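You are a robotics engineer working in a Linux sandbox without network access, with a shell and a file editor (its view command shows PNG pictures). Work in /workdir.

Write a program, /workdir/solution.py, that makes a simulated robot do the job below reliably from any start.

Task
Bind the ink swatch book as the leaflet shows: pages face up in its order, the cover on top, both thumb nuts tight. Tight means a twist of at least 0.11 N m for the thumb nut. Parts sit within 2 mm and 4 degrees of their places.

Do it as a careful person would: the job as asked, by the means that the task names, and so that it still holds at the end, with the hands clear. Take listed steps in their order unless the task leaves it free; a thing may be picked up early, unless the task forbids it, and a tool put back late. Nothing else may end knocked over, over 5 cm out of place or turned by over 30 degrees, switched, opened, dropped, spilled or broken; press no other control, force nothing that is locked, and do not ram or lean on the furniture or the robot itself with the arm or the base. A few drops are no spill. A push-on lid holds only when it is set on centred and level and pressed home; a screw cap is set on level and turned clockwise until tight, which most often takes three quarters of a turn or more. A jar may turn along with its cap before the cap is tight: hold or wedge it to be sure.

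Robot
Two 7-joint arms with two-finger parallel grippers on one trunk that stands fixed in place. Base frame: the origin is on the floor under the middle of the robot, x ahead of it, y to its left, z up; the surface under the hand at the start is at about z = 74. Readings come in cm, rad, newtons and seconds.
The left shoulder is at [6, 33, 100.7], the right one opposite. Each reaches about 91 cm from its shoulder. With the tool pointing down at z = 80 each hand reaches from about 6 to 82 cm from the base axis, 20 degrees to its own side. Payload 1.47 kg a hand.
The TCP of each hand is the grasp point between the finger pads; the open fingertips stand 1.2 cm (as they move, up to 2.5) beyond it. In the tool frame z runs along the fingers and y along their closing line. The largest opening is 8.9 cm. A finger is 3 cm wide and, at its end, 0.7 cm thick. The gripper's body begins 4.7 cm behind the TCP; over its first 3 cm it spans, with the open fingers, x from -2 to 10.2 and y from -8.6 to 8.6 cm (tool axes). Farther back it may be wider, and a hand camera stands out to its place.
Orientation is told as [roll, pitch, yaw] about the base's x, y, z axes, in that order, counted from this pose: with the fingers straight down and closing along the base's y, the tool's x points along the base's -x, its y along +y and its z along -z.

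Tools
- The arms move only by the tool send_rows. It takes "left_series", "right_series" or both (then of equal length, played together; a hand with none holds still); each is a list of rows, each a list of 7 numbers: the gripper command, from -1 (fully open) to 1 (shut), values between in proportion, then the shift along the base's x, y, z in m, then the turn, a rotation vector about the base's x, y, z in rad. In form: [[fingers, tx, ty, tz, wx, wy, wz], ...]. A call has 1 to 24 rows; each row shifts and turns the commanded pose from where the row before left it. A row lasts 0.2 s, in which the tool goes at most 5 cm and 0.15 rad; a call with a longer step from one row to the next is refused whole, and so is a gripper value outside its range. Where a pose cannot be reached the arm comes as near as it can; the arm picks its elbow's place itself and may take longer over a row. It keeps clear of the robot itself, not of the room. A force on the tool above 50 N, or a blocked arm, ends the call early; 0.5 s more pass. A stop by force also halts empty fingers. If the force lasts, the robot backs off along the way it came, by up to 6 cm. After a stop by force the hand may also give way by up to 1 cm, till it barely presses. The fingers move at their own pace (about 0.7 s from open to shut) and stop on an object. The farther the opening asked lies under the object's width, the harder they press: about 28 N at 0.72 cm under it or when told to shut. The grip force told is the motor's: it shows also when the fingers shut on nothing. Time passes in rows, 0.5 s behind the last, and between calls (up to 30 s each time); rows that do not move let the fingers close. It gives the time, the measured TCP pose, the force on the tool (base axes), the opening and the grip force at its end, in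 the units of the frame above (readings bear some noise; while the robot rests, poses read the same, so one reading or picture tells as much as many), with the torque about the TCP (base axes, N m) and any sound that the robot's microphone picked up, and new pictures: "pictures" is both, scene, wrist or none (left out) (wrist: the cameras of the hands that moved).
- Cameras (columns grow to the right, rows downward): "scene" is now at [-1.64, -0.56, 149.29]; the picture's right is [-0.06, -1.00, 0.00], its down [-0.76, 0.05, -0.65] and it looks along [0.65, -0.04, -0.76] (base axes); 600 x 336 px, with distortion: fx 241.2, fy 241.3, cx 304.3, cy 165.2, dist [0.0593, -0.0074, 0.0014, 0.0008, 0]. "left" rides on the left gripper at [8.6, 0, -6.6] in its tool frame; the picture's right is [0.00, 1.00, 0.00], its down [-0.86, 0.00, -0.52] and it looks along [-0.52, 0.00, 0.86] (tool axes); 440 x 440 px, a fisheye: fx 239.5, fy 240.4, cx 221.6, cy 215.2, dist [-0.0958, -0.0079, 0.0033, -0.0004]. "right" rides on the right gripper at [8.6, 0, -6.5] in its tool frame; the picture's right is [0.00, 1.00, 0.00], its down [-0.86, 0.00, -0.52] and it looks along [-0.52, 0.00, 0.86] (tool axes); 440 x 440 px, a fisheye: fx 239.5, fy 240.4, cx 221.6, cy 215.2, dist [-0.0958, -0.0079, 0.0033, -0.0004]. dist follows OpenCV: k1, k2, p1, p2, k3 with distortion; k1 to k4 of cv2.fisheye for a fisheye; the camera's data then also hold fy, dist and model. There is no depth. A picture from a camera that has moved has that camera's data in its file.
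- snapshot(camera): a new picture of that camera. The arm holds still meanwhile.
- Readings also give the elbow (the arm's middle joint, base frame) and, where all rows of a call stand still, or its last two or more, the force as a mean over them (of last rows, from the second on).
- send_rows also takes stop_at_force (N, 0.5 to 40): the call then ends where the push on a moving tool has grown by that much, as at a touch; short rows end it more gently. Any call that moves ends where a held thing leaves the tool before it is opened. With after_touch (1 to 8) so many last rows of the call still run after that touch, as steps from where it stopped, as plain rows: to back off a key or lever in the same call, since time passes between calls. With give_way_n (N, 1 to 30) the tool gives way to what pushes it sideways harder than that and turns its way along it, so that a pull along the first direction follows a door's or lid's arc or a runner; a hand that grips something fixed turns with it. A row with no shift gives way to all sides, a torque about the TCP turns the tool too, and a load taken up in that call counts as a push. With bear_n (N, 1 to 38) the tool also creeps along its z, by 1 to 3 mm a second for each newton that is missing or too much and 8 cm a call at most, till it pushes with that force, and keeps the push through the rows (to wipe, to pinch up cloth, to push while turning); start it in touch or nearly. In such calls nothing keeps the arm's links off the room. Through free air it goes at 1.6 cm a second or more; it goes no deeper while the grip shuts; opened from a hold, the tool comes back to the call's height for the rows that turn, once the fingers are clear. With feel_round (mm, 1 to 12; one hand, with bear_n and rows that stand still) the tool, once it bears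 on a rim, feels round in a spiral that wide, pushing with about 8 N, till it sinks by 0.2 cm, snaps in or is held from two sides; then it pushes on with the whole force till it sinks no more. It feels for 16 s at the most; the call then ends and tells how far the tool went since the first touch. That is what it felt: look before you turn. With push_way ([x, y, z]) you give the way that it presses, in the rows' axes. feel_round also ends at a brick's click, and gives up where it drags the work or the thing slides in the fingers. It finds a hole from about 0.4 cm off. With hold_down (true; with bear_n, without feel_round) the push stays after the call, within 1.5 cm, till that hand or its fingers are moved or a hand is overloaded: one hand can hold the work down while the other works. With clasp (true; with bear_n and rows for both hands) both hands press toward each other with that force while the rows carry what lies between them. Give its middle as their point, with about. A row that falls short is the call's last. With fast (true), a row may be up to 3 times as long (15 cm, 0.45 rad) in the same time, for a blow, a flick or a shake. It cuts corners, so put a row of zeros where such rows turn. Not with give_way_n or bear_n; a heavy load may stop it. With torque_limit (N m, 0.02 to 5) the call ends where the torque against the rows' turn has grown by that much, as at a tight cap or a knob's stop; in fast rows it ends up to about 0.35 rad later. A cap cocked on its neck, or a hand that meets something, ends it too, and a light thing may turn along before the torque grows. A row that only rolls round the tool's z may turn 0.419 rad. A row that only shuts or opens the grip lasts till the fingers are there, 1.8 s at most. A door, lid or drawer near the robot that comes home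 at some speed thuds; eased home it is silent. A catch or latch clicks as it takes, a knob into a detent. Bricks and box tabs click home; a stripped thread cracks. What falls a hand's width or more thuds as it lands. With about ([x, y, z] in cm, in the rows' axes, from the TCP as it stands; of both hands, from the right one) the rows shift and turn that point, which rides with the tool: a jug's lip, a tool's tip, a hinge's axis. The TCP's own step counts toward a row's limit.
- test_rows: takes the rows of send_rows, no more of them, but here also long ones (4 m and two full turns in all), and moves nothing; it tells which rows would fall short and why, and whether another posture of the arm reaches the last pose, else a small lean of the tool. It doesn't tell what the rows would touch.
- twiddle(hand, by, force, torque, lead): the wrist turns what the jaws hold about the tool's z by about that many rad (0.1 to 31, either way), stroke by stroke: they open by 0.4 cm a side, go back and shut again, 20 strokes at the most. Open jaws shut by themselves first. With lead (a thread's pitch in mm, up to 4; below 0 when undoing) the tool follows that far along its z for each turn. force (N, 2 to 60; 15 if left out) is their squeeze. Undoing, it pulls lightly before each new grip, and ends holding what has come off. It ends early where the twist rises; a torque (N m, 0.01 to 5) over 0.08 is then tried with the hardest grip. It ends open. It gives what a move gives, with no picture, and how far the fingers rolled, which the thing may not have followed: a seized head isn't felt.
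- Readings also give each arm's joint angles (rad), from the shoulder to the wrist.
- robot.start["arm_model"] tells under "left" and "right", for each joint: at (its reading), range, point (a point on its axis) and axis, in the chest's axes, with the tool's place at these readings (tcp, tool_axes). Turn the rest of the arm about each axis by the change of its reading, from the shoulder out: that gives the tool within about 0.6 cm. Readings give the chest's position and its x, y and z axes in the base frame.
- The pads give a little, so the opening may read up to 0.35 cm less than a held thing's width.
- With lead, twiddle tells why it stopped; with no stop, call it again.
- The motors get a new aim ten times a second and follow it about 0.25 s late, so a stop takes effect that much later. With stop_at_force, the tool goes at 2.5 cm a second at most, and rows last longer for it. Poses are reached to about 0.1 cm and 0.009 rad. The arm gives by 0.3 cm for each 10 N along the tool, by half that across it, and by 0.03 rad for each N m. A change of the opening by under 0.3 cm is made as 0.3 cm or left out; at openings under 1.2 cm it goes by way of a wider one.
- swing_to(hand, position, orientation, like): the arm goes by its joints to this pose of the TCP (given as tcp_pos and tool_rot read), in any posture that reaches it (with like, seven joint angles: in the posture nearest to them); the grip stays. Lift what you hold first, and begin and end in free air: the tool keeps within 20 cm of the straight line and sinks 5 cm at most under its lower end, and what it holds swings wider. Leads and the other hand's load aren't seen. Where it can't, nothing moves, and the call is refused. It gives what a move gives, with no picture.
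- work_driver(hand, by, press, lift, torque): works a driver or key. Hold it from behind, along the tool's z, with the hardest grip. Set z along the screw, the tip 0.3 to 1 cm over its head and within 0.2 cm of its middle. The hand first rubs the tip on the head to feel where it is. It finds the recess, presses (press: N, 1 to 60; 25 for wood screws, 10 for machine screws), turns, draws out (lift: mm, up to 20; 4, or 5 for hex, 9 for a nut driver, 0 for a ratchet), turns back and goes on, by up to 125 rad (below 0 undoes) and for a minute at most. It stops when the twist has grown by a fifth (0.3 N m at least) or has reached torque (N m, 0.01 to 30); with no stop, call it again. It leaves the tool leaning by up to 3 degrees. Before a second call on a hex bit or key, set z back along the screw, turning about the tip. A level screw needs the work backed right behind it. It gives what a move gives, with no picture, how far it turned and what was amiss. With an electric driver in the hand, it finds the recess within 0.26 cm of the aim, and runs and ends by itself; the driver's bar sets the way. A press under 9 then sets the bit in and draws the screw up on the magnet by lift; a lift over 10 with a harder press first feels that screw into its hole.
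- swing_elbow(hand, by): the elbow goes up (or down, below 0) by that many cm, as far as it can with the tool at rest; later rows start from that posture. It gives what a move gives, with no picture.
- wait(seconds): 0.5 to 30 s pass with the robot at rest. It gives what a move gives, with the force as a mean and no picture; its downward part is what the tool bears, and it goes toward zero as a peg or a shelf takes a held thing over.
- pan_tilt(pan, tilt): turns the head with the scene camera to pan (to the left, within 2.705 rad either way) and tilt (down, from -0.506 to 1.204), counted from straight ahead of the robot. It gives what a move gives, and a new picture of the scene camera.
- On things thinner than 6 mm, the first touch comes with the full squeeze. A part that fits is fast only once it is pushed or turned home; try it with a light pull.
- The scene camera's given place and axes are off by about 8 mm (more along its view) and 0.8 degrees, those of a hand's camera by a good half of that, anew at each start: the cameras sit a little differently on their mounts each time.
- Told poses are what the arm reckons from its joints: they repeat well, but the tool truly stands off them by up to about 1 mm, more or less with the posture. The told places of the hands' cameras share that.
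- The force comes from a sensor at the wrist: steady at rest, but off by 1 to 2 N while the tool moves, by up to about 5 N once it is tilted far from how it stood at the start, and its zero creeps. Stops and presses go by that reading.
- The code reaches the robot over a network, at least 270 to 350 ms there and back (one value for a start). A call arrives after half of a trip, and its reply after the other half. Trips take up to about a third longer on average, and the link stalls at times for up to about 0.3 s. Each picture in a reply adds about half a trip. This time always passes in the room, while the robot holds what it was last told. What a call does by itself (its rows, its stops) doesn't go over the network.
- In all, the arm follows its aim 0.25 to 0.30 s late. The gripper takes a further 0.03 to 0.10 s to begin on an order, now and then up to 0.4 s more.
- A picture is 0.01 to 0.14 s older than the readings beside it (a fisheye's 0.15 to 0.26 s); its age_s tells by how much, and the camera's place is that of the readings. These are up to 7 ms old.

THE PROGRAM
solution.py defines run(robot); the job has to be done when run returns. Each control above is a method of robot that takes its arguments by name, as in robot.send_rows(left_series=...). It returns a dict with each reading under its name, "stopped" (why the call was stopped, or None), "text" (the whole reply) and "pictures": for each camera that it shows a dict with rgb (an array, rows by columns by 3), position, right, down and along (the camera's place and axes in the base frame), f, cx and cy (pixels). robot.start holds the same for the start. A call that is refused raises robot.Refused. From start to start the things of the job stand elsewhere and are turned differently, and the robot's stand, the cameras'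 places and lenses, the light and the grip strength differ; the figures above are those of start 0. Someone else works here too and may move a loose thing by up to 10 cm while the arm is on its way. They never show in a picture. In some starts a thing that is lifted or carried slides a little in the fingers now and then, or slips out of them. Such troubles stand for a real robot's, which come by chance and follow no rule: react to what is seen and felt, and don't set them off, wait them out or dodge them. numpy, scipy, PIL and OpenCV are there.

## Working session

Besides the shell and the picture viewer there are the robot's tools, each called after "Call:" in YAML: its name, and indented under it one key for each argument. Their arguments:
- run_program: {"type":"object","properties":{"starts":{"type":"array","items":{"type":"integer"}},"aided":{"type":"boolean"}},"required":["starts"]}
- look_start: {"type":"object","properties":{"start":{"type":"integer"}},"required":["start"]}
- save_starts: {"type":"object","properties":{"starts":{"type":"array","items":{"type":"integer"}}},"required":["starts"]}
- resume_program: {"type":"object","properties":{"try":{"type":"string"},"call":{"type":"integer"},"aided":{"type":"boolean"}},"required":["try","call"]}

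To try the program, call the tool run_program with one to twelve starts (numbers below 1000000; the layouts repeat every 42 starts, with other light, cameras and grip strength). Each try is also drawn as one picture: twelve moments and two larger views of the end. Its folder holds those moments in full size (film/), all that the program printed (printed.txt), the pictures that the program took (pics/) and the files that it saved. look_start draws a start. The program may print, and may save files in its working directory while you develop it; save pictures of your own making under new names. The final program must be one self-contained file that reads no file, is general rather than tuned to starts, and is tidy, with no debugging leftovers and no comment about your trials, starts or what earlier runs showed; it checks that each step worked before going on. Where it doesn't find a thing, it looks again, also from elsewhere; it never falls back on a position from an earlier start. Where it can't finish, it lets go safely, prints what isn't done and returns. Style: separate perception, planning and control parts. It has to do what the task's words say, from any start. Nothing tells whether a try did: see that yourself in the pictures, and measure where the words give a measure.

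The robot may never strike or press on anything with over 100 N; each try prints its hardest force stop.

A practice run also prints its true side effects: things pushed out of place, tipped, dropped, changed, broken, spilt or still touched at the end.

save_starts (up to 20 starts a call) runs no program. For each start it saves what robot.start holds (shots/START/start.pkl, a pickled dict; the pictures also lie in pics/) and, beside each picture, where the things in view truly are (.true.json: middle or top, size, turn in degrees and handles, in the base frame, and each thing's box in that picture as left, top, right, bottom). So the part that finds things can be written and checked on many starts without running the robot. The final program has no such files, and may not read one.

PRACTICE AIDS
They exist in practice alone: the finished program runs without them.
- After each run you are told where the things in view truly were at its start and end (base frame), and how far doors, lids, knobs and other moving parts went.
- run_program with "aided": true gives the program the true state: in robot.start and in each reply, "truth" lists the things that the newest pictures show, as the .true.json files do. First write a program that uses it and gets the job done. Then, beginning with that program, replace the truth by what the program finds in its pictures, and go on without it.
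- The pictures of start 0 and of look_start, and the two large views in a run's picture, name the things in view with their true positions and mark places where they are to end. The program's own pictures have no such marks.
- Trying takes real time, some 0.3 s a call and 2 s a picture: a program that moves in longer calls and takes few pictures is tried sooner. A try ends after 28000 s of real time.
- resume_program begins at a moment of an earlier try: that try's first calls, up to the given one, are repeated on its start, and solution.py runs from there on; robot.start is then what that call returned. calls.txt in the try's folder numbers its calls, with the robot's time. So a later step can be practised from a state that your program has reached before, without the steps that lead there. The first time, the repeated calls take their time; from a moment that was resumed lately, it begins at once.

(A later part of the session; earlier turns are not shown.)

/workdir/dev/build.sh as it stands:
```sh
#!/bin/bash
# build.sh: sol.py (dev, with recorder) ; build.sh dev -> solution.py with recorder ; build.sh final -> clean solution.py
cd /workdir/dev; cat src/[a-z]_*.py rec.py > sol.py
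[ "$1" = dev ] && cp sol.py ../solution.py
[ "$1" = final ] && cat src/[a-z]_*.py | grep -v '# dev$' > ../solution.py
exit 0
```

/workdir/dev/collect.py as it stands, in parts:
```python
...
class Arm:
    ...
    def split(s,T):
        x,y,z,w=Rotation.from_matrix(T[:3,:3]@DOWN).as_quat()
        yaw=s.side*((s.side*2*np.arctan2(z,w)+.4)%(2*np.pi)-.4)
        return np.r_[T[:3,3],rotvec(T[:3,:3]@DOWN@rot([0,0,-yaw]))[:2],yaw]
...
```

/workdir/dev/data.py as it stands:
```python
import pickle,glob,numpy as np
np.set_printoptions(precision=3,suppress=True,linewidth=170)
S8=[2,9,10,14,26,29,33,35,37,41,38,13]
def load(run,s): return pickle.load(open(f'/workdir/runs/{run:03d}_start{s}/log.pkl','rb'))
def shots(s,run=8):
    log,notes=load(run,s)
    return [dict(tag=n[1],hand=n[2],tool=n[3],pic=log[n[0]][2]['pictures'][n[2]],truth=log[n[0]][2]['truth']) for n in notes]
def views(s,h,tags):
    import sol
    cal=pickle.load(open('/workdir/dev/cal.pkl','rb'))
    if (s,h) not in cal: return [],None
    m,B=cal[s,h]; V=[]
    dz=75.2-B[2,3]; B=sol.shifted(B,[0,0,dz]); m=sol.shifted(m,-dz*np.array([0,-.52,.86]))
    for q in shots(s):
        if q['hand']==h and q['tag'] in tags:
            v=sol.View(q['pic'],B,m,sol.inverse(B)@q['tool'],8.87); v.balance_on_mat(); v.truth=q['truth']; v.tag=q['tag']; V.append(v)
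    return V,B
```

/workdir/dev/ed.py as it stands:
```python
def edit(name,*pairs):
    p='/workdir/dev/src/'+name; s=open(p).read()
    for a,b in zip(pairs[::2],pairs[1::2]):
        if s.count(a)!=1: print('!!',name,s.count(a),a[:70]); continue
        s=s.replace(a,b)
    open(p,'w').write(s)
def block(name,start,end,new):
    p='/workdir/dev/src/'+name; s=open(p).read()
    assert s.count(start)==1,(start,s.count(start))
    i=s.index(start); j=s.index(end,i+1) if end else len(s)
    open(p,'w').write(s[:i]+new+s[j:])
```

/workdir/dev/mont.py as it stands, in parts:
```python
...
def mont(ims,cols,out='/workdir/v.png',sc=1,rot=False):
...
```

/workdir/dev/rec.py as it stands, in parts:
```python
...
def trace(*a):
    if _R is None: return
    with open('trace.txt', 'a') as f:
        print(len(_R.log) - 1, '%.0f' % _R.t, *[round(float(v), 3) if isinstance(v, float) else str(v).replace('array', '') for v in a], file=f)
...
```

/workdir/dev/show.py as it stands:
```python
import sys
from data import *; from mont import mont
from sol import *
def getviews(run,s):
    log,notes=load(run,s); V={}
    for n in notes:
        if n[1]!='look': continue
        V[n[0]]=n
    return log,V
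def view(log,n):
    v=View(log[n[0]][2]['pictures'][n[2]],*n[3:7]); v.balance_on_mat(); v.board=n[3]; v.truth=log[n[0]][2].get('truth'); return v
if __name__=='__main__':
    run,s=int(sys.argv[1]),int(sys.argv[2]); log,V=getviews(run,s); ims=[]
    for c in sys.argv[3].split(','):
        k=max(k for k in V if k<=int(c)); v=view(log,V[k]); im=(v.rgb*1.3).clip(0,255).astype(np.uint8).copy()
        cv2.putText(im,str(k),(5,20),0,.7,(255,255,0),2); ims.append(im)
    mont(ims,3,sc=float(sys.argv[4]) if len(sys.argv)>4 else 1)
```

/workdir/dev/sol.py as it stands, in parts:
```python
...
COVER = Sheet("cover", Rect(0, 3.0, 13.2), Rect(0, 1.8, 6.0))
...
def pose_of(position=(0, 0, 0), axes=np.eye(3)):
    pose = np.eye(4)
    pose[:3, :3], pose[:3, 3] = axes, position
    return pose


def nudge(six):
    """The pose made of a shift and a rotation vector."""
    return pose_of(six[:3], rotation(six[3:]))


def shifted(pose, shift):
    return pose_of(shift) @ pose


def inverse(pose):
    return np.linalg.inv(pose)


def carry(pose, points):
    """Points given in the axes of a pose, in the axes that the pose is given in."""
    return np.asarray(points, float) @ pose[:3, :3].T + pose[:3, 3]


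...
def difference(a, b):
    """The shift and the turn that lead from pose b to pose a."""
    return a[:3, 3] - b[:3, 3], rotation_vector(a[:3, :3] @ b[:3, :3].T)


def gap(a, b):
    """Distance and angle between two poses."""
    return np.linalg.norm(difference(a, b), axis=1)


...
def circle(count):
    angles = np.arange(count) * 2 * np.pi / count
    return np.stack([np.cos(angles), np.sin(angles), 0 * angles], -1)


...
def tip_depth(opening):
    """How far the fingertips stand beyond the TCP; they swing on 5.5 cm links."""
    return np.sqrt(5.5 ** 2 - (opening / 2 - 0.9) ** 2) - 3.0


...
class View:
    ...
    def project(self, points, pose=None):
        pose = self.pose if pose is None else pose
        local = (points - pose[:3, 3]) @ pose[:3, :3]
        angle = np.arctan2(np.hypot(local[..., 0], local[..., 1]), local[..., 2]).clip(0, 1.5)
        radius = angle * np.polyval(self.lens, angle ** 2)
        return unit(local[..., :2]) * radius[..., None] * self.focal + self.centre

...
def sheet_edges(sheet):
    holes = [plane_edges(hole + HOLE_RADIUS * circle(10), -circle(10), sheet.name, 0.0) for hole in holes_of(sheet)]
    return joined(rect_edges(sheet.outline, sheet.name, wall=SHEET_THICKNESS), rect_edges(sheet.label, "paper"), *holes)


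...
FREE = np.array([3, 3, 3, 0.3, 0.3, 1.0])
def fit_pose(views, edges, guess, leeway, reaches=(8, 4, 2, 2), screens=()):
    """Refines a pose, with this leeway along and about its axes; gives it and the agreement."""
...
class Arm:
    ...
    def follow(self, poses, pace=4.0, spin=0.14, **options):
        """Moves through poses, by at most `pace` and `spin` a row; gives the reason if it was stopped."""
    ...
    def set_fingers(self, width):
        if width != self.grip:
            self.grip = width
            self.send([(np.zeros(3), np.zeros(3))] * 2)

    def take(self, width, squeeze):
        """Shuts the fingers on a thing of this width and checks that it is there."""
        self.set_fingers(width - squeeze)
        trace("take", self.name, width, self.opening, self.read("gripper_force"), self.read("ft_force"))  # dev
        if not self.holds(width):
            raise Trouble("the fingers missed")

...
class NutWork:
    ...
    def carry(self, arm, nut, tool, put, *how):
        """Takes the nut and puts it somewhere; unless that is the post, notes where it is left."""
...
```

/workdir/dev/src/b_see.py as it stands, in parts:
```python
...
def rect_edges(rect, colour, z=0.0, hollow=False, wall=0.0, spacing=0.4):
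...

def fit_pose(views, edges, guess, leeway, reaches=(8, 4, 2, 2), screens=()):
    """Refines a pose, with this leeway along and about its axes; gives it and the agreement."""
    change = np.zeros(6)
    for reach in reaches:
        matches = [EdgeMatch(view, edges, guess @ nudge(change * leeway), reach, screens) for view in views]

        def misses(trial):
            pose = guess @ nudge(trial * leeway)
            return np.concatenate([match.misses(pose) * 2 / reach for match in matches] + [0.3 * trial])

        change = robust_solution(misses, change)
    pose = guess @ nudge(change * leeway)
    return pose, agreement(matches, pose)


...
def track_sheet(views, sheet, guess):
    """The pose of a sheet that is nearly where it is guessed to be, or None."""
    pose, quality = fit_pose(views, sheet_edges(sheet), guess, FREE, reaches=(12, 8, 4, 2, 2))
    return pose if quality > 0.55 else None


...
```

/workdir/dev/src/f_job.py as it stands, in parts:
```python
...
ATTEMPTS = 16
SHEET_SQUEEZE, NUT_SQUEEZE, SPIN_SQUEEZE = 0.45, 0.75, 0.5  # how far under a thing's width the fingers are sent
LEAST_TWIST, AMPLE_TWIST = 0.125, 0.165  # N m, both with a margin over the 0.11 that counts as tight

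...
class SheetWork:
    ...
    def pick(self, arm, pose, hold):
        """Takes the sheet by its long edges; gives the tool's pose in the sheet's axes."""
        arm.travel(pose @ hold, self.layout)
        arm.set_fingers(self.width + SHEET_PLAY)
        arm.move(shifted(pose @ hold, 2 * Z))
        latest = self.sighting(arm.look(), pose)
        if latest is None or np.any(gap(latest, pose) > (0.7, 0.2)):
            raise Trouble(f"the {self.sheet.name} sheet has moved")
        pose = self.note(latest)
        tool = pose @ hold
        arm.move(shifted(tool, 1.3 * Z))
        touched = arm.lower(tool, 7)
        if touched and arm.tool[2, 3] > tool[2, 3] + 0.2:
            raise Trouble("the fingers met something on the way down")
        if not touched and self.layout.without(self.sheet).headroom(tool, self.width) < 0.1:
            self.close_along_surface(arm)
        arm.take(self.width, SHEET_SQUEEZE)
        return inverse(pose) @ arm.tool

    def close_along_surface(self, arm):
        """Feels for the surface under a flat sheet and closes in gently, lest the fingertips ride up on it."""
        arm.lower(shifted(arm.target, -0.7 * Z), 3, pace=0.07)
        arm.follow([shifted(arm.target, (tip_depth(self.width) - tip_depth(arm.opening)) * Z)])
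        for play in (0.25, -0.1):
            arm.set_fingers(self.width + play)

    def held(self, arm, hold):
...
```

View /workdir/runs/016_start85/film.png

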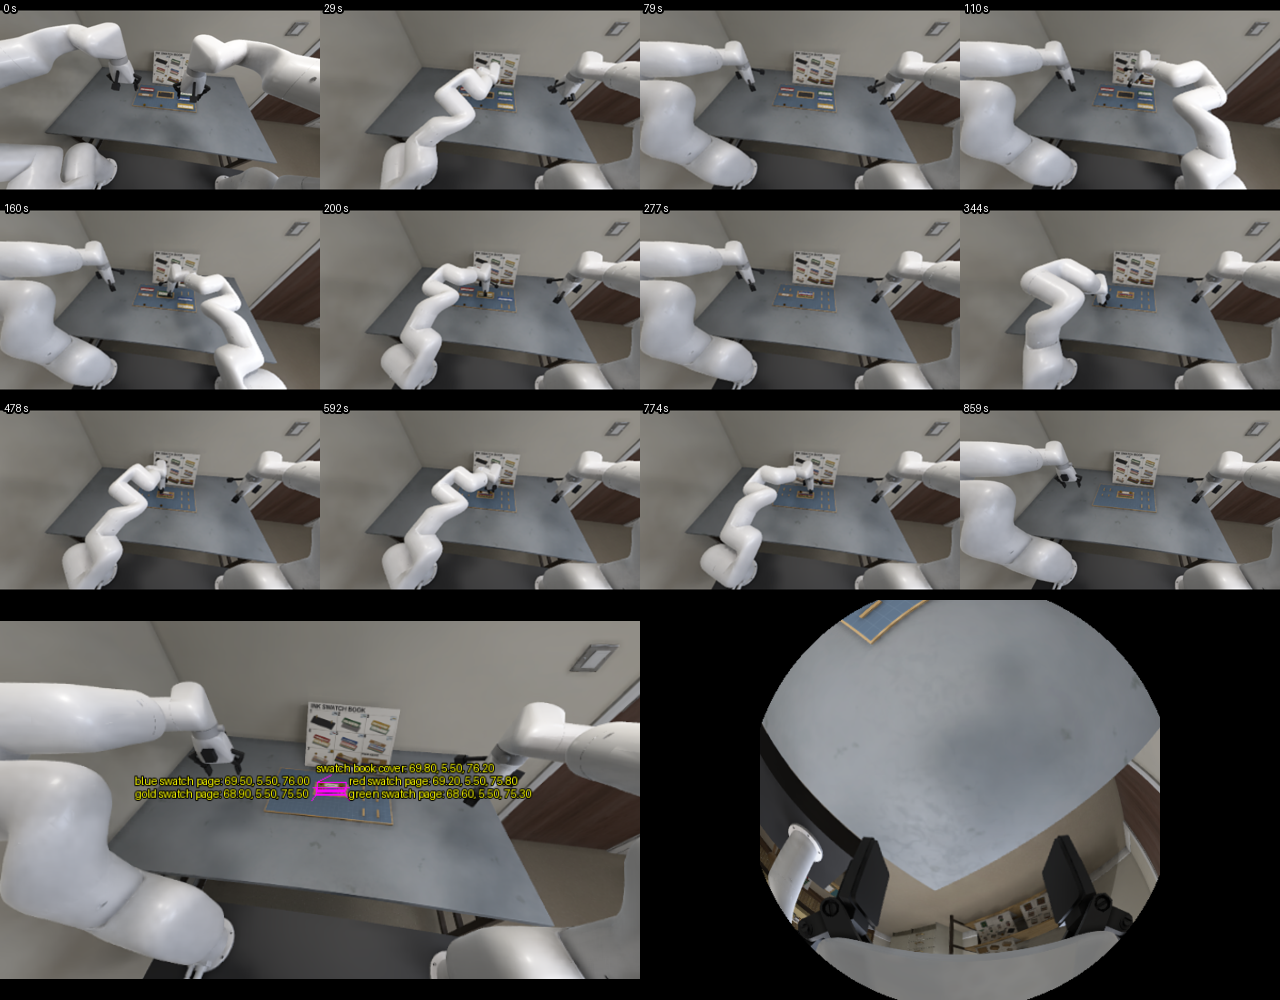

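```bash
cd /workdir/dev; cat > t8.py <<'EOF'
from show import *
ims=[]
for run,s,k in ((16,87,163),(16,96,163),(16,101,163),(14,55,174),(14,51,163),(16,95,163)):
    log,V=getviews(run,s); k=max(c for c in V if c<=k); v=view(log,V[k])
    t=[t for t in v.truth if 'cover' in t['name']][0]; c=carry(inverse(v.board),t['centre']); print(s,k,c,t['tilt'],t['yaw'])
    g=pose_of(c+[0,0,.15]); p,q=fit_pose([v],sheet_edges(COVER),g,FREE,reaches=(12,8,4,2,2)); print('  wide',difference(p,g),q)
    p2,q2=fit_pose([v],sheet_edges(COVER),g,FREE,reaches=(5,3,2,2)); print('  near',difference(p2,g),q2)
    im=cv2.resize((v.rgb*1.3).clip(0,255).astype(np.uint8),None,fx=2,fy=2)
    for P,col in ((p,(255,0,0)),(p2,(0,255,0))):
        for x in v.project(carry(P,sheet_edges(COVER).points)): cv2.circle(im,tuple((x*2+.5).round().astype(int)),1,col,-1)
    ims.append(im[150:750,190:690].copy())
mont(ims,3,sc=1)
EOF
python3 t8.py
```

```text
87 163 [ 1.265 -0.002  2.893] 0 -91.0
  wide (array([-0.036, -0.594,  0.048]), array([ 0.018,  0.063, -0.018])) 0.6979166666666666
  near (array([-0.027,  0.059,  0.054]), array([ 0.017,  0.022, -0.019])) 0.8876404494382022
96 163 [1.345 0.018 3.05 ] 0 -90.0
  wide (array([ 0.008, -0.02 ,  0.039]), array([0.007, 0.008, 0.001])) 0.896551724137931
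  near (array([ 0.008, -0.02 ,  0.039]), array([0.007, 0.008, 0.001])) 0.896551724137931
101 163 [ 1.373 -0.127  3.18 ] 1 -90.0
  wide (array([-0.091, -0.36 ,  0.654]), array([-0.099, -0.384,  0.024])) 0.5918367346938775
  near (array([-0.023,  0.085, -0.044]), array([ 0.004,  0.052, -0.002])) 0.9285714285714286
55 174 [1.318 0.122 3.048] 1 -90.0
  wide (array([-0.056,  0.125,  0.618]), array([ 0.099, -0.264, -0.028])) 0.5631067961165048
  near (array([-0.042, -0.056,  0.021]), array([-0.009,  0.036, -0.   ])) 0.9134615384615384
51 163 [ 1.387 -0.021  3.056] 1 -90.0
  wide (array([-0.044, -0.412,  0.49 ]), array([-0.154, -0.179,  0.032])) 0.5384615384615384
  near (array([-0.037,  0.05 ,  0.169]), array([ 0.027,  0.026, -0.003])) 0.9444444444444444
95 163 [1.369 0.011 3.08 ] 0 -90.0
  wide (array([-0.044, -0.049,  0.061]), array([ 0.007,  0.017, -0.004])) 0.9647058823529412
  near (array([-0.044, -0.049,  0.061]), array([ 0.007,  0.016, -0.004])) 0.9647058823529412
```

View /workdir/v.png

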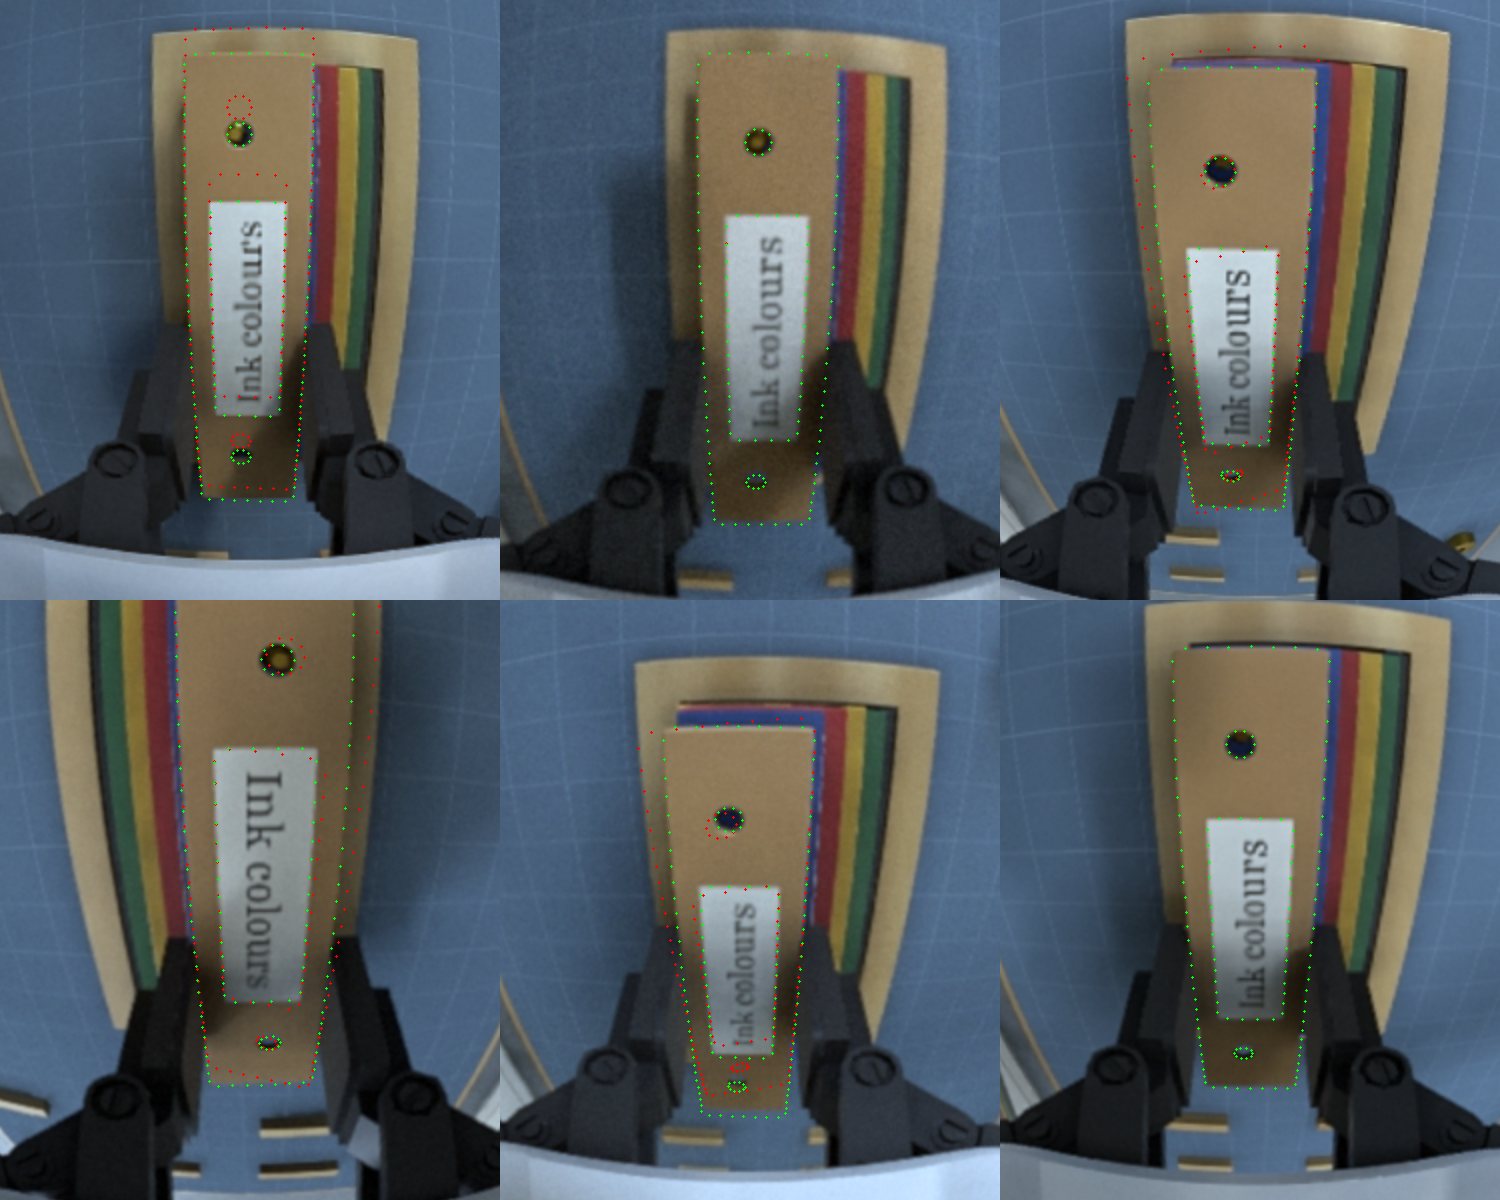

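```bash
cd /workdir/dev; python3 - <<'EOF'
from data import *
for s,h,a,b in ((96,'right',177,182),(96,'right',210,215),(96,'right',225,231),(101,'left',176,181),(101,'right',218,224),(87,'right',177,183)):
    log,notes=load(16,s); print(s)
    for k in range(a,b+1):
        o=log[k][2]; t=[(t['centre'],t['tilt'],t['foot_top_z']) for t in o.get('truth',[]) if 'cover' in t['name']]
        print('  ',k,o['time_s'],o[h+'_tcp_pos'],o[h+'_tool_rot'],o[h+'_opening'],o[h+'_gripper_force'],o[h+'_ft_force'],t,(o['stopped'] or '')[30:50])
EOF
```

```text
96
   177 338.4 [60.46, -3.09, 77.42] [0.003, 0.0, -1.572] 4.19 0.0 [-0.5, -0.4, -0.4] [([60.4, -1.5, 75.0], 0, [74.9, 75.1])] 
   178 340.4 [60.48, -3.08, 77.3] [0.003, 0.0, -1.572] 4.25 0.3 [-0.6, -0.5, 0.4] [([60.4, -1.5, 75.0], 0, [74.9, 75.1])]  the force on the to
   179 341.5 [60.47, -3.09, 77.42] [0.003, 0.0, -1.572] 4.25 0.1 [-0.1, -0.4, -0.4] [([60.4, -1.5, 75.0], 0, [74.9, 75.1])] 
   180 343.0 [60.44, -3.08, 77.41] [-0.005, 0.002, -1.573] 3.25 0.0 [-0.6, -0.2, -0.3] [([60.4, -1.5, 75.0], 0, [74.9, 75.1])] 
   181 344.3 [60.45, -3.08, 77.42] [-0.005, 0.002, -1.573] 3.01 1.7 [-0.4, -0.6, -0.2] [([60.5, -1.5, 75.0], 0, [74.9, 75.1])] 
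   182 345.8 [60.57, -3.06, 77.62] [-0.004, 0.002, -1.575] 2.48 0.2 [0.3, -0.5, 3.0] [([60.4, -1.5, 75.0], 0, [74.9, 75.1])] 
96
   210 397.6 [60.34, -1.57, 77.39] [0.002, 0.0, -1.574] 4.19 0.1 [0.0, -0.4, -0.2] [([60.4, -1.5, 75.0], 0, [74.9, 75.1])] 
   211 399.5 [60.36, -1.56, 77.28] [0.0, 0.0, -1.574] 4.19 0.1 [0.0, -0.3, 0.0] [([60.4, -1.5, 75.0], 0, [74.9, 75.1])]  the force on the to
   212 400.6 [60.35, -1.56, 77.41] [0.002, 0.0, -1.574] 4.19 0.1 [-0.1, -0.3, -0.4] [([60.4, -1.5, 75.0], 0, [74.9, 75.1])] 
   213 402.1 [60.36, -1.56, 77.41] [0.002, 0.0, -1.574] 3.19 0.1 [-0.1, -0.5, -0.4] [([60.4, -1.5, 75.0], 0, [74.9, 75.1])] 
   214 403.4 [60.33, -1.64, 77.39] [0.002, 0.0, -1.574] 3.01 2.3 [-0.1, -0.2, -0.3] [([60.4, -1.6, 75.0], 0, [74.9, 75.1])] 
   215 405.3 [60.38, -1.6, 77.64] [0.002, 0.0, -1.574] 2.48 0.0 [-0.1, -0.2, 0.5] [([60.5, -1.6, 75.0], 0, [74.9, 75.1])]  the held thing left
96
   225 420.6 [60.48, 1.24, 77.37] [0.002, 0.0, -1.574] 4.25 0.0 [0.0, -0.6, -0.6] [([60.5, -1.6, 75.0], 0, [74.9, 75.1])] 
   226 422.7 [60.51, 1.28, 77.28] [0.0, 0.0, -1.574] 4.25 0.1 [0.2, -0.7, 0.1] [([60.5, -1.6, 75.0], 0, [74.9, 75.1])]  the force on the to
   227 423.8 [60.52, 1.27, 77.37] [0.002, 0.0, -1.574] 4.25 0.1 [0.1, -0.7, -0.7] [([60.5, -1.6, 75.0], 0, [74.9, 75.1])] 
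   228 425.3 [60.5, 1.28, 77.38] [-0.002, 0.0, -1.575] 3.25 0.0 [0.1, -0.4, -0.5] [([60.5, -1.6, 75.0], 0, [74.9, 75.1])] 
   229 426.7 [60.5, 1.28, 77.38] [-0.002, 0.0, -1.575] 3.01 2.8 [0.1, -0.4, -0.6] [([60.5, -1.6, 75.0], 0, [74.9, 75.2])] 
   230 428.2 [60.5, 1.28, 77.38] [-0.002, 0.0, -1.575] 3.01 12.5 [0.0, -0.5, -0.6] [([60.5, -1.6, 75.0], 0, [74.9, 75.2])] 
   231 429.7 [60.5, 1.28, 78.92] [-0.002, 0.0, -1.575] 3.01 12.7 [0.1, -0.8, -0.9] [([60.5, -1.6, 76.5], 0, [76.4, 76.7])] 
101
   176 318.2 [60.46, 5.48, 77.32] [-0.002, -0.003, 1.571] 4.23 0.1 [-0.1, 0.1, 0.6] [([60.5, 3.9, 75.0], 0, [74.9, 75.1])] 
   177 320.3 [60.48, 5.48, 77.28] [-0.002, -0.002, 1.569] 4.23 0.3 [-0.1, 0.0, 1.1] [([60.5, 3.9, 75.0], 0, [74.9, 75.1])] the force on the too
   178 321.4 [60.48, 5.48, 77.37] [-0.003, -0.002, 1.571] 4.23 0.0 [-0.3, 0.0, 0.3] [([60.5, 3.9, 75.0], 0, [74.9, 75.1])] 
   179 322.8 [60.44, 5.44, 77.37] [0.002, 0.002, 1.569] 3.25 0.0 [0.0, -0.5, 0.3] [([60.5, 3.9, 75.0], 0, [74.9, 75.1])] 
   180 324.1 [60.44, 5.44, 77.37] [0.002, 0.002, 1.569] 3.01 1.4 [0.1, -0.2, 0.2] [([60.5, 3.9, 75.0], 0, [74.9, 75.1])] 
   181 325.6 [60.56, 5.42, 77.64] [0.002, 0.002, 1.569] 2.34 0.1 [0.2, -0.4, 1.5] [([60.4, 3.9, 75.0], 0, [74.9, 75.1])] the held thing left 
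101
   218 392.5 [61.52, -7.62, 77.42] [0.003, 0.099, -1.569] 4.23 0.0 [-0.5, 0.0, 0.4] [([61.4, -3.2, 75.0], 0, [74.9, 75.1])] 
   219 394.5 [61.51, -7.62, 77.37] [0.003, 0.099, -1.569] 4.23 0.2 [-0.7, -0.1, 1.0] [([61.4, -3.2, 75.0], 0, [74.9, 75.1])]  the force on the to
   220 395.5 [61.53, -7.63, 77.5] [0.005, 0.099, -1.569] 4.23 0.0 [-0.2, -0.3, 0.4] [([61.4, -3.2, 75.0], 0, [74.9, 75.1])] 
   221 397.0 [61.53, -7.63, 77.47] [-0.005, 0.1, -1.569] 3.25 0.0 [-0.2, -0.4, 0.4] [([61.4, -3.2, 75.0], 0, [74.9, 75.1])] 
   222 398.3 [61.53, -7.63, 77.51] [-0.005, 0.1, -1.569] 3.01 1.5 [-0.5, -0.2, 1.5] [([61.5, -3.2, 75.0], 0, [74.9, 75.1])] 
   223 399.7 [61.53, -7.63, 77.51] [-0.005, 0.1, -1.569] 3.01 14.2 [-0.3, -0.1, 0.7] [([61.5, -3.2, 75.0], 0, [74.9, 75.1])] 
   224 401.2 [61.54, -7.63, 78.91] [-0.005, 0.1, -1.569] 3.01 14.1 [-0.2, 0.3, 0.4] [([61.5, -3.2, 76.4], 0, [76.3, 76.6])] 
87
   177 321.7 [60.33, -6.01, 77.28] [0.0, 0.0, -1.581] 4.16 0.1 [-1.4, 0.1, 1.4] [([60.3, -4.5, 75.0], 0, [74.9, 75.1])] 
   178 323.6 [60.36, -6.01, 77.23] [-0.002, 0.0, -1.581] 4.2 0.1 [-1.2, 0.2, 1.6] [([60.3, -4.5, 75.0], 0, [74.9, 75.1])]  the force on the to
   179 324.7 [60.34, -6.01, 77.36] [0.0, 0.0, -1.581] 4.2 0.2 [-1.2, 0.4, 1.1] [([60.3, -4.5, 75.0], 0, [74.9, 75.1])] 
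   180 326.1 [60.34, -6.01, 77.36] [0.0, 0.0, -1.581] 3.28 0.0 [-1.6, 0.4, 1.2] [([60.3, -4.5, 75.0], 0, [74.9, 75.1])] 
   181 327.4 [60.34, -6.01, 77.37] [0.0, 0.0, -1.581] 2.99 2.9 [-1.4, 0.2, 1.4] [([60.4, -4.5, 75.0], 0, [74.9, 75.1])] 
   182 328.9 [60.34, -6.01, 77.37] [0.0, 0.0, -1.581] 2.99 10.2 [-1.1, -0.1, 1.2] [([60.4, -4.5, 75.0], 0, [74.9, 75.1])] 
   183 330.3 [60.33, -6.03, 78.89] [0.0, 0.0, -1.581] 2.99 10.2 [-1.2, -0.2, 1.0] [([60.4, -4.5, 76.5], 0, [76.4, 76.7])] 
```

```bash
cd /workdir/dev; cat > t9.py <<'EOF'
import sys,glob
from data import *
for d in sorted(x for a in sys.argv[1:] for x in glob.glob('/workdir/runs/%03d_*'%int(a))):
    s=int(d.split('start')[1]); log,notes=load(int(d.split('/')[-1][:3]),s)
    T=[l.split() for l in open(d+'/trace.txt')]
    B=[n for n in notes if n[1]=='look'][-1][3]
    sets=[int(t[0]) for i,t in enumerate(T) if t[2:4]==['set','on']]
    sets=[a for a,b in zip(sets,sets[1:]+[9999]) if b-a>20]
    for a,b in zip(sets,sets[1:]+[len(log)]):
        h=[k for k in log[a][1] if 'series' in k][0][:-7]; p=np.array(log[a][2][h+'_tcp_pos'])
        yaws=[]
        for k in range(a,b):
            n=[t for t in log[k][2].get('truth',[]) if 'nut' in t['name'] and np.linalg.norm(np.array(t['centre'][:2])-p[:2])<1.5]
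            if n: yaws.append((k,n[0]['yaw']))
        tot=np.cumsum([0]+[((y0-y1+30)%360)-30 for (_,y0),(_,y1) in zip(yaws,yaws[1:])]); A=dict(zip([k for k,_ in yaws],tot))
        st=[int(t[0]) for t in T if t[2]=='stopped' and 'torque' in t and a<int(t[0])<b]
        tw=[(int(t[0]),float(t[3]),float(t[4])) for t in T if t[2]=='twist' and a<int(t[0])<b]
        print(s,h[0],'stops',[A.get(k) for k in st],'final',tot[-1],'max %.2f grip %.0f n %d'%(max(t[1] for t in tw),tw[0][2],len(tw)),[int(A.get(k,0)-tot[-1]) for k,_,_ in tw])
EOF
python3 t9.py 14 16 | sed 's/np.float64//g'
```

```text
51 l stops [(2158.0), (2161.0)] final 2189.0 max 0.21 grip 28 n 7 [-27, -24, -19, -14, -10, -5, 0]
51 r stops [(2170.0)] final 2191.0 max 0.22 grip 28 n 4 [-17, -11, -5, 0]
52 l stops [(2161.0), (2167.0)] final 2187.0 max 0.19 grip 28 n 7 [-14, -8, -4, -4, -4, -3, 0]
52 r stops [(2171.0), (2171.0)] final 2190.0 max 0.19 grip 28 n 4 [-13, -9, -4, 0]
55 l stops [(2163.0)] final 2191.0 max 0.21 grip 28 n 6 [-25, -20, -15, -10, -5, 0]
55 r stops [(2177.0)] final 2193.0 max 0.19 grip 28 n 3 [-10, -5, 0]
56 l stops [(2162.0), (2168.0)] final 2191.0 max 0.19 grip 28 n 7 [-18, -15, -15, -14, -9, -5, 0]
56 l stops [(2175.0)] final 2201.0 max 0.22 grip 28 n 9 [-23, -17, -12, -10, -10, -10, -9, -5, 0]
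58 l stops [(2168.0)] final 2198.0 max 0.21 grip 27 n 14 [-24, -23, -23, -21, -17, -12, -7, -3, -1, -1, -1, -1, 0, 0]
58 r stops [(2174.0), (2181.0)] final 2198.0 max 0.17 grip 27 n 8 [-9, -4, -4, -4, -4, -4, -3, 0]
68 l stops [(2159.0), (2162.0)] final 2188.0 max 0.18 grip 24 n 6 [-24, -19, -14, -10, -5, 0]
68 l stops [(2173.0), (2173.0)] final 2193.0 max 0.18 grip 24 n 5 [-16, -12, -7, -2, 0]
71 l stops [(2167.0)] final 2193.0 max 0.23 grip 28 n 5 [-18, -14, -9, -4, 0]
71 l stops [(2150.0), (2171.0)] final 2196.0 max 0.22 grip 27 n 7 [-18, -16, -15, -14, -10, -5, 0]
75 l stops [(2156.0), (2166.0)] final 2190.0 max 0.22 grip 28 n 5 [-19, -14, -10, -5, 0]
75 l stops [(2173.0)] final 2193.0 max 0.20 grip 28 n 4 [-17, -11, -6, 0]
77 l stops [(2161.0), (2172.0)] final 2188.0 max 0.18 grip 22 n 16 [-12, -7, -3, -3, -2, -2, -2, -2, -2, -1, -1, -1, -1, 0, 0, 0]
77 r stops [(2167.0), (2170.0)] final 2193.0 max 0.17 grip 23 n 15 [-18, -13, -9, -4, -2, -1, -1, -1, -1, -1, -1, -1, -1, -1, 0]
79 l stops [(2163.0), (2166.0)] final 2183.0 max 0.19 grip 28 n 4 [-14, -9, -5, 0]
79 l stops [(2169.0)] final 2198.0 max 0.20 grip 28 n 6 [-23, -19, -14, -9, -5, 0]
83 r stops [(2152.0), (2169.0)] final 2196.0 max 0.19 grip 23 n 14 [-20, -15, -13, -13, -13, -13, -10, -6, -1, -1, -1, -1, -1, 0]
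83 r stops [(2165.0), (2167.0)] final 2199.0 max 0.18 grip 23 n 12 [-27, -22, -17, -13, -8, -4, -1, -1, -1, -1, -1, 0]
86 l stops [(2168.0), (2169.0)] final 2187.0 max 0.19 grip 28 n 4 [-15, -10, -5, -1]
86 l stops [(2165.0), (2171.0)] final 2188.0 max 0.19 grip 28 n 3 [-11, -6, 0]
101 l stops [(2157.0), (2163.0)] final 2192.0 max 0.23 grip 28 n 6 [-24, -19, -14, -9, -4, 0]
101 r stops [(2149.0), (2166.0)] final 2194.0 max 0.23 grip 28 n 8 [-23, -17, -14, -14, -13, -8, -4, 0]
102 l stops [(2158.0), (2163.0)] final 2191.0 max 0.20 grip 28 n 6 [-23, -18, -13, -9, -4, 0]
102 r stops [(2173.0)] final 2193.0 max 0.18 grip 28 n 4 [-14, -10, -5, 0]
85 l stops [(2162.0), (2169.0)] final 2190.0 max 0.19 grip 27 n 4 [-15, -10, -5, 0]
85 l stops [(2166.0), (2176.0)] final 2197.0 max 0.19 grip 27 n 13 [-18, -18, -17, -17, -15, -10, -6, -1, -1, 0, 0, 0, 0]
87 l stops [(2164.0)] final 2193.0 max 0.20 grip 28 n 6 [-25, -19, -14, -9, -4, 0]
87 r stops [(2171.0), (2170.0)] final 2194.0 max 0.20 grip 28 n 5 [-18, -14, -9, -5, -1]
88 l stops [(2166.0), (2166.0)] final 2184.0 max 0.14 grip 20 n 16 [-12, -8, -3, -2, -2, -2, -2, -2, -1, -1, -1, -1, -1, 0, 0, 0]
88 r stops [(2180.0)] final 2188.0 max 0.15 grip 20 n 16 [-4, -4, -3, -3, -3, -3, -1, -1, -1, -1, -1, -1, 0, 0, 0, 0]
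89 l stops [(2174.0)] final 2181.0 max 0.17 grip 21 n 2 [-5, -1]
89 l stops [(2175.0)] final 2187.0 max 0.18 grip 21 n 16 [-10, -6, -2, -2, -2, -2, -2, -1, -1, -1, -1, -1, -1, -1, 0, 0]
90 l stops [(2160.0), (2164.0)] final 2187.0 max 0.16 grip 20 n 16 [-16, -12, -7, -3, -3, -3, -3, -3, -2, -2, -1, -2, -2, -1, 0, 0]
90 l stops [(2170.0), (2179.0)] final 2193.0 max 0.20 grip 20 n 16 [-9, -5, -2, -2, -2, -2, -2, -2, -1, -1, -1, -1, -1, -1, 0, 0]
91 l stops [(2166.0), (2167.0)] final 2192.0 max 0.22 grip 28 n 5 [-19, -14, -9, -5, 0]
91 r stops [(2170.0), (2178.0)] final 2196.0 max 0.19 grip 28 n 3 [-11, -5, 0]
92 l stops [(2170.0), (2169.0)] final 2189.0 max 0.19 grip 28 n 6 [-20, -18, -14, -9, -5, 0]
92 r stops [(2173.0), (2179.0)] final 2193.0 max 0.18 grip 28 n 6 [-6, -1, 0, 0, 0, 0]
95 l stops [(2168.0)] final 2195.0 max 0.22 grip 28 n 8 [-20, -17, -16, -16, -14, -10, -5, 0]
95 r stops [(2174.0), (2175.0)] final 2192.0 max 0.18 grip 28 n 3 [-10, -5, 0]
96 r stops [(2163.0)] final 2189.0 max 0.23 grip 26 n 9 [-23, -18, -12, -10, -9, -9, -9, -5, 0]
96 r stops [(2163.0), (2165.0)] final 2194.0 max 0.22 grip 26 n 6 [-23, -19, -14, -10, -5, -1]
99 l stops [(2160.0), (2164.0)] final 2185.0 max 0.18 grip 25 n 4 [-14, -9, -5, 0]
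99 l stops [(2168.0)] final 2195.0 max 0.20 grip 25 n 6 [-21, -17, -12, -8, -3, 0]
```

```bash
cd /workdir/dev && python3 - <<'EOF'
from ed import *
edit('b_see.py',
"""    pose, quality = fit_pose(views, sheet_edges(sheet), guess, FREE, reaches=(12, 8, 4, 2, 2))
""","""    edges, label = sheet_edges(sheet), rect_edges(sheet.label, "paper")
    guesses = [guess] + [fit_pose(views, part, guess, FREE, (reach, 8, 4))[0] for part, reach in ((label, 20), (edges, 12))]
    pose, quality = max((fit_pose(views, edges, rough, FREE, (5, 3, 2)) for rough in guesses), key=lambda fit: fit[1])
""",
"def fit_pose(views, edges, guess, leeway, reaches=(8, 4, 2, 2), screens=()):","def fit_pose(views, edges, guess, leeway, reaches, screens=()):")
edit('f_job.py',
"SHEET_SQUEEZE, NUT_SQUEEZE, SPIN_SQUEEZE = 0.45, 0.75, 0.5  # how far under a thing's width the fingers are sent",
"# How far under a thing's width the fingers are sent.\nSHEET_SQUEEZE, TIP_SQUEEZE, NUT_SQUEEZE, SPIN_SQUEEZE = 0.45, 0.34, 0.75, 0.5",
"0.125, 0.165","0.125, 0.205","[:16]:","[:28]:",
"""            self.close_along_surface(arm)
        arm.take(self.width, SHEET_SQUEEZE)
""","""            self.pinch_up(arm)
        else:
            arm.take(self.width, SHEET_SQUEEZE)
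""",
"def close_along_surface","def pinch_up",
"""        arm.follow([shifted(arm.target, (tip_depth(self.width) - tip_depth(arm.opening)) * Z)])
        for play in (0.25, -0.1):
            arm.set_fingers(self.width + play)
""","""        arm.follow([shifted(arm.target, (tip_depth(self.width) - tip_depth(arm.opening) - 0.1) * Z)])
        for play in (TIP_SQUEEZE, 0):
            arm.set_fingers(self.width + play)
        arm.take(self.width, TIP_SQUEEZE)
""")
EOF
./build.sh dev; cat > t10.py <<'EOF'
from show import *
import time
rng=np.random.default_rng(0)
for run,s,k in ((16,87,163),(16,96,163),(16,101,163),(14,55,174),(14,51,163),(16,95,163)):
    log,V=getviews(run,s); k=max(c for c in V if c<=k); v=view(log,V[k])
    t=[t for t in v.truth if 'cover' in t['name']][0]; c=carry(inverse(v.board),t['centre'])
    g=pose_of(c+[0,0,.15]); ref=track_sheet([v],COVER,g); out=[]; t0=time.time()
    for sc in (.1,.3,.6):
        r=[]
        for i in range(10):
            p=track_sheet([v],COVER,ref@nudge(rng.normal(size=6)*sc*[.2,1,.6,.15,.02,.02]))
            r.append('-' if p is None else 'o' if gap(p,ref)[0]<.15 else 'X')
        out.append(''.join(r))
    print(s,gap(ref,g),out,(time.time()-t0)/30)
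EOF
python3 t10.py
```

```text
87 [0.085 0.034] ['oooooooooo', 'oooooooooo', 'oooooooooo'] 0.11325664520263672
96 [0.044 0.011] ['oooooooooo', 'oooooooooo', 'oooooooooo'] 0.09968658288319905
101 [0.098 0.053] ['oooooooooo', 'oooooooooo', 'oooooooooo'] 0.12153413295745849
55 [0.072 0.037] ['oooooooooo', 'oooooooooo', 'oooooooooo'] 0.0900681734085083
51 [0.181 0.038] ['oooooooooo', 'oooooooooo', 'oooXoooooo'] 0.0909523328145345
95 [0.09  0.018] ['oooooooooo', 'oooooooooo', 'oooXXXoooo'] 0.08871755599975586
```

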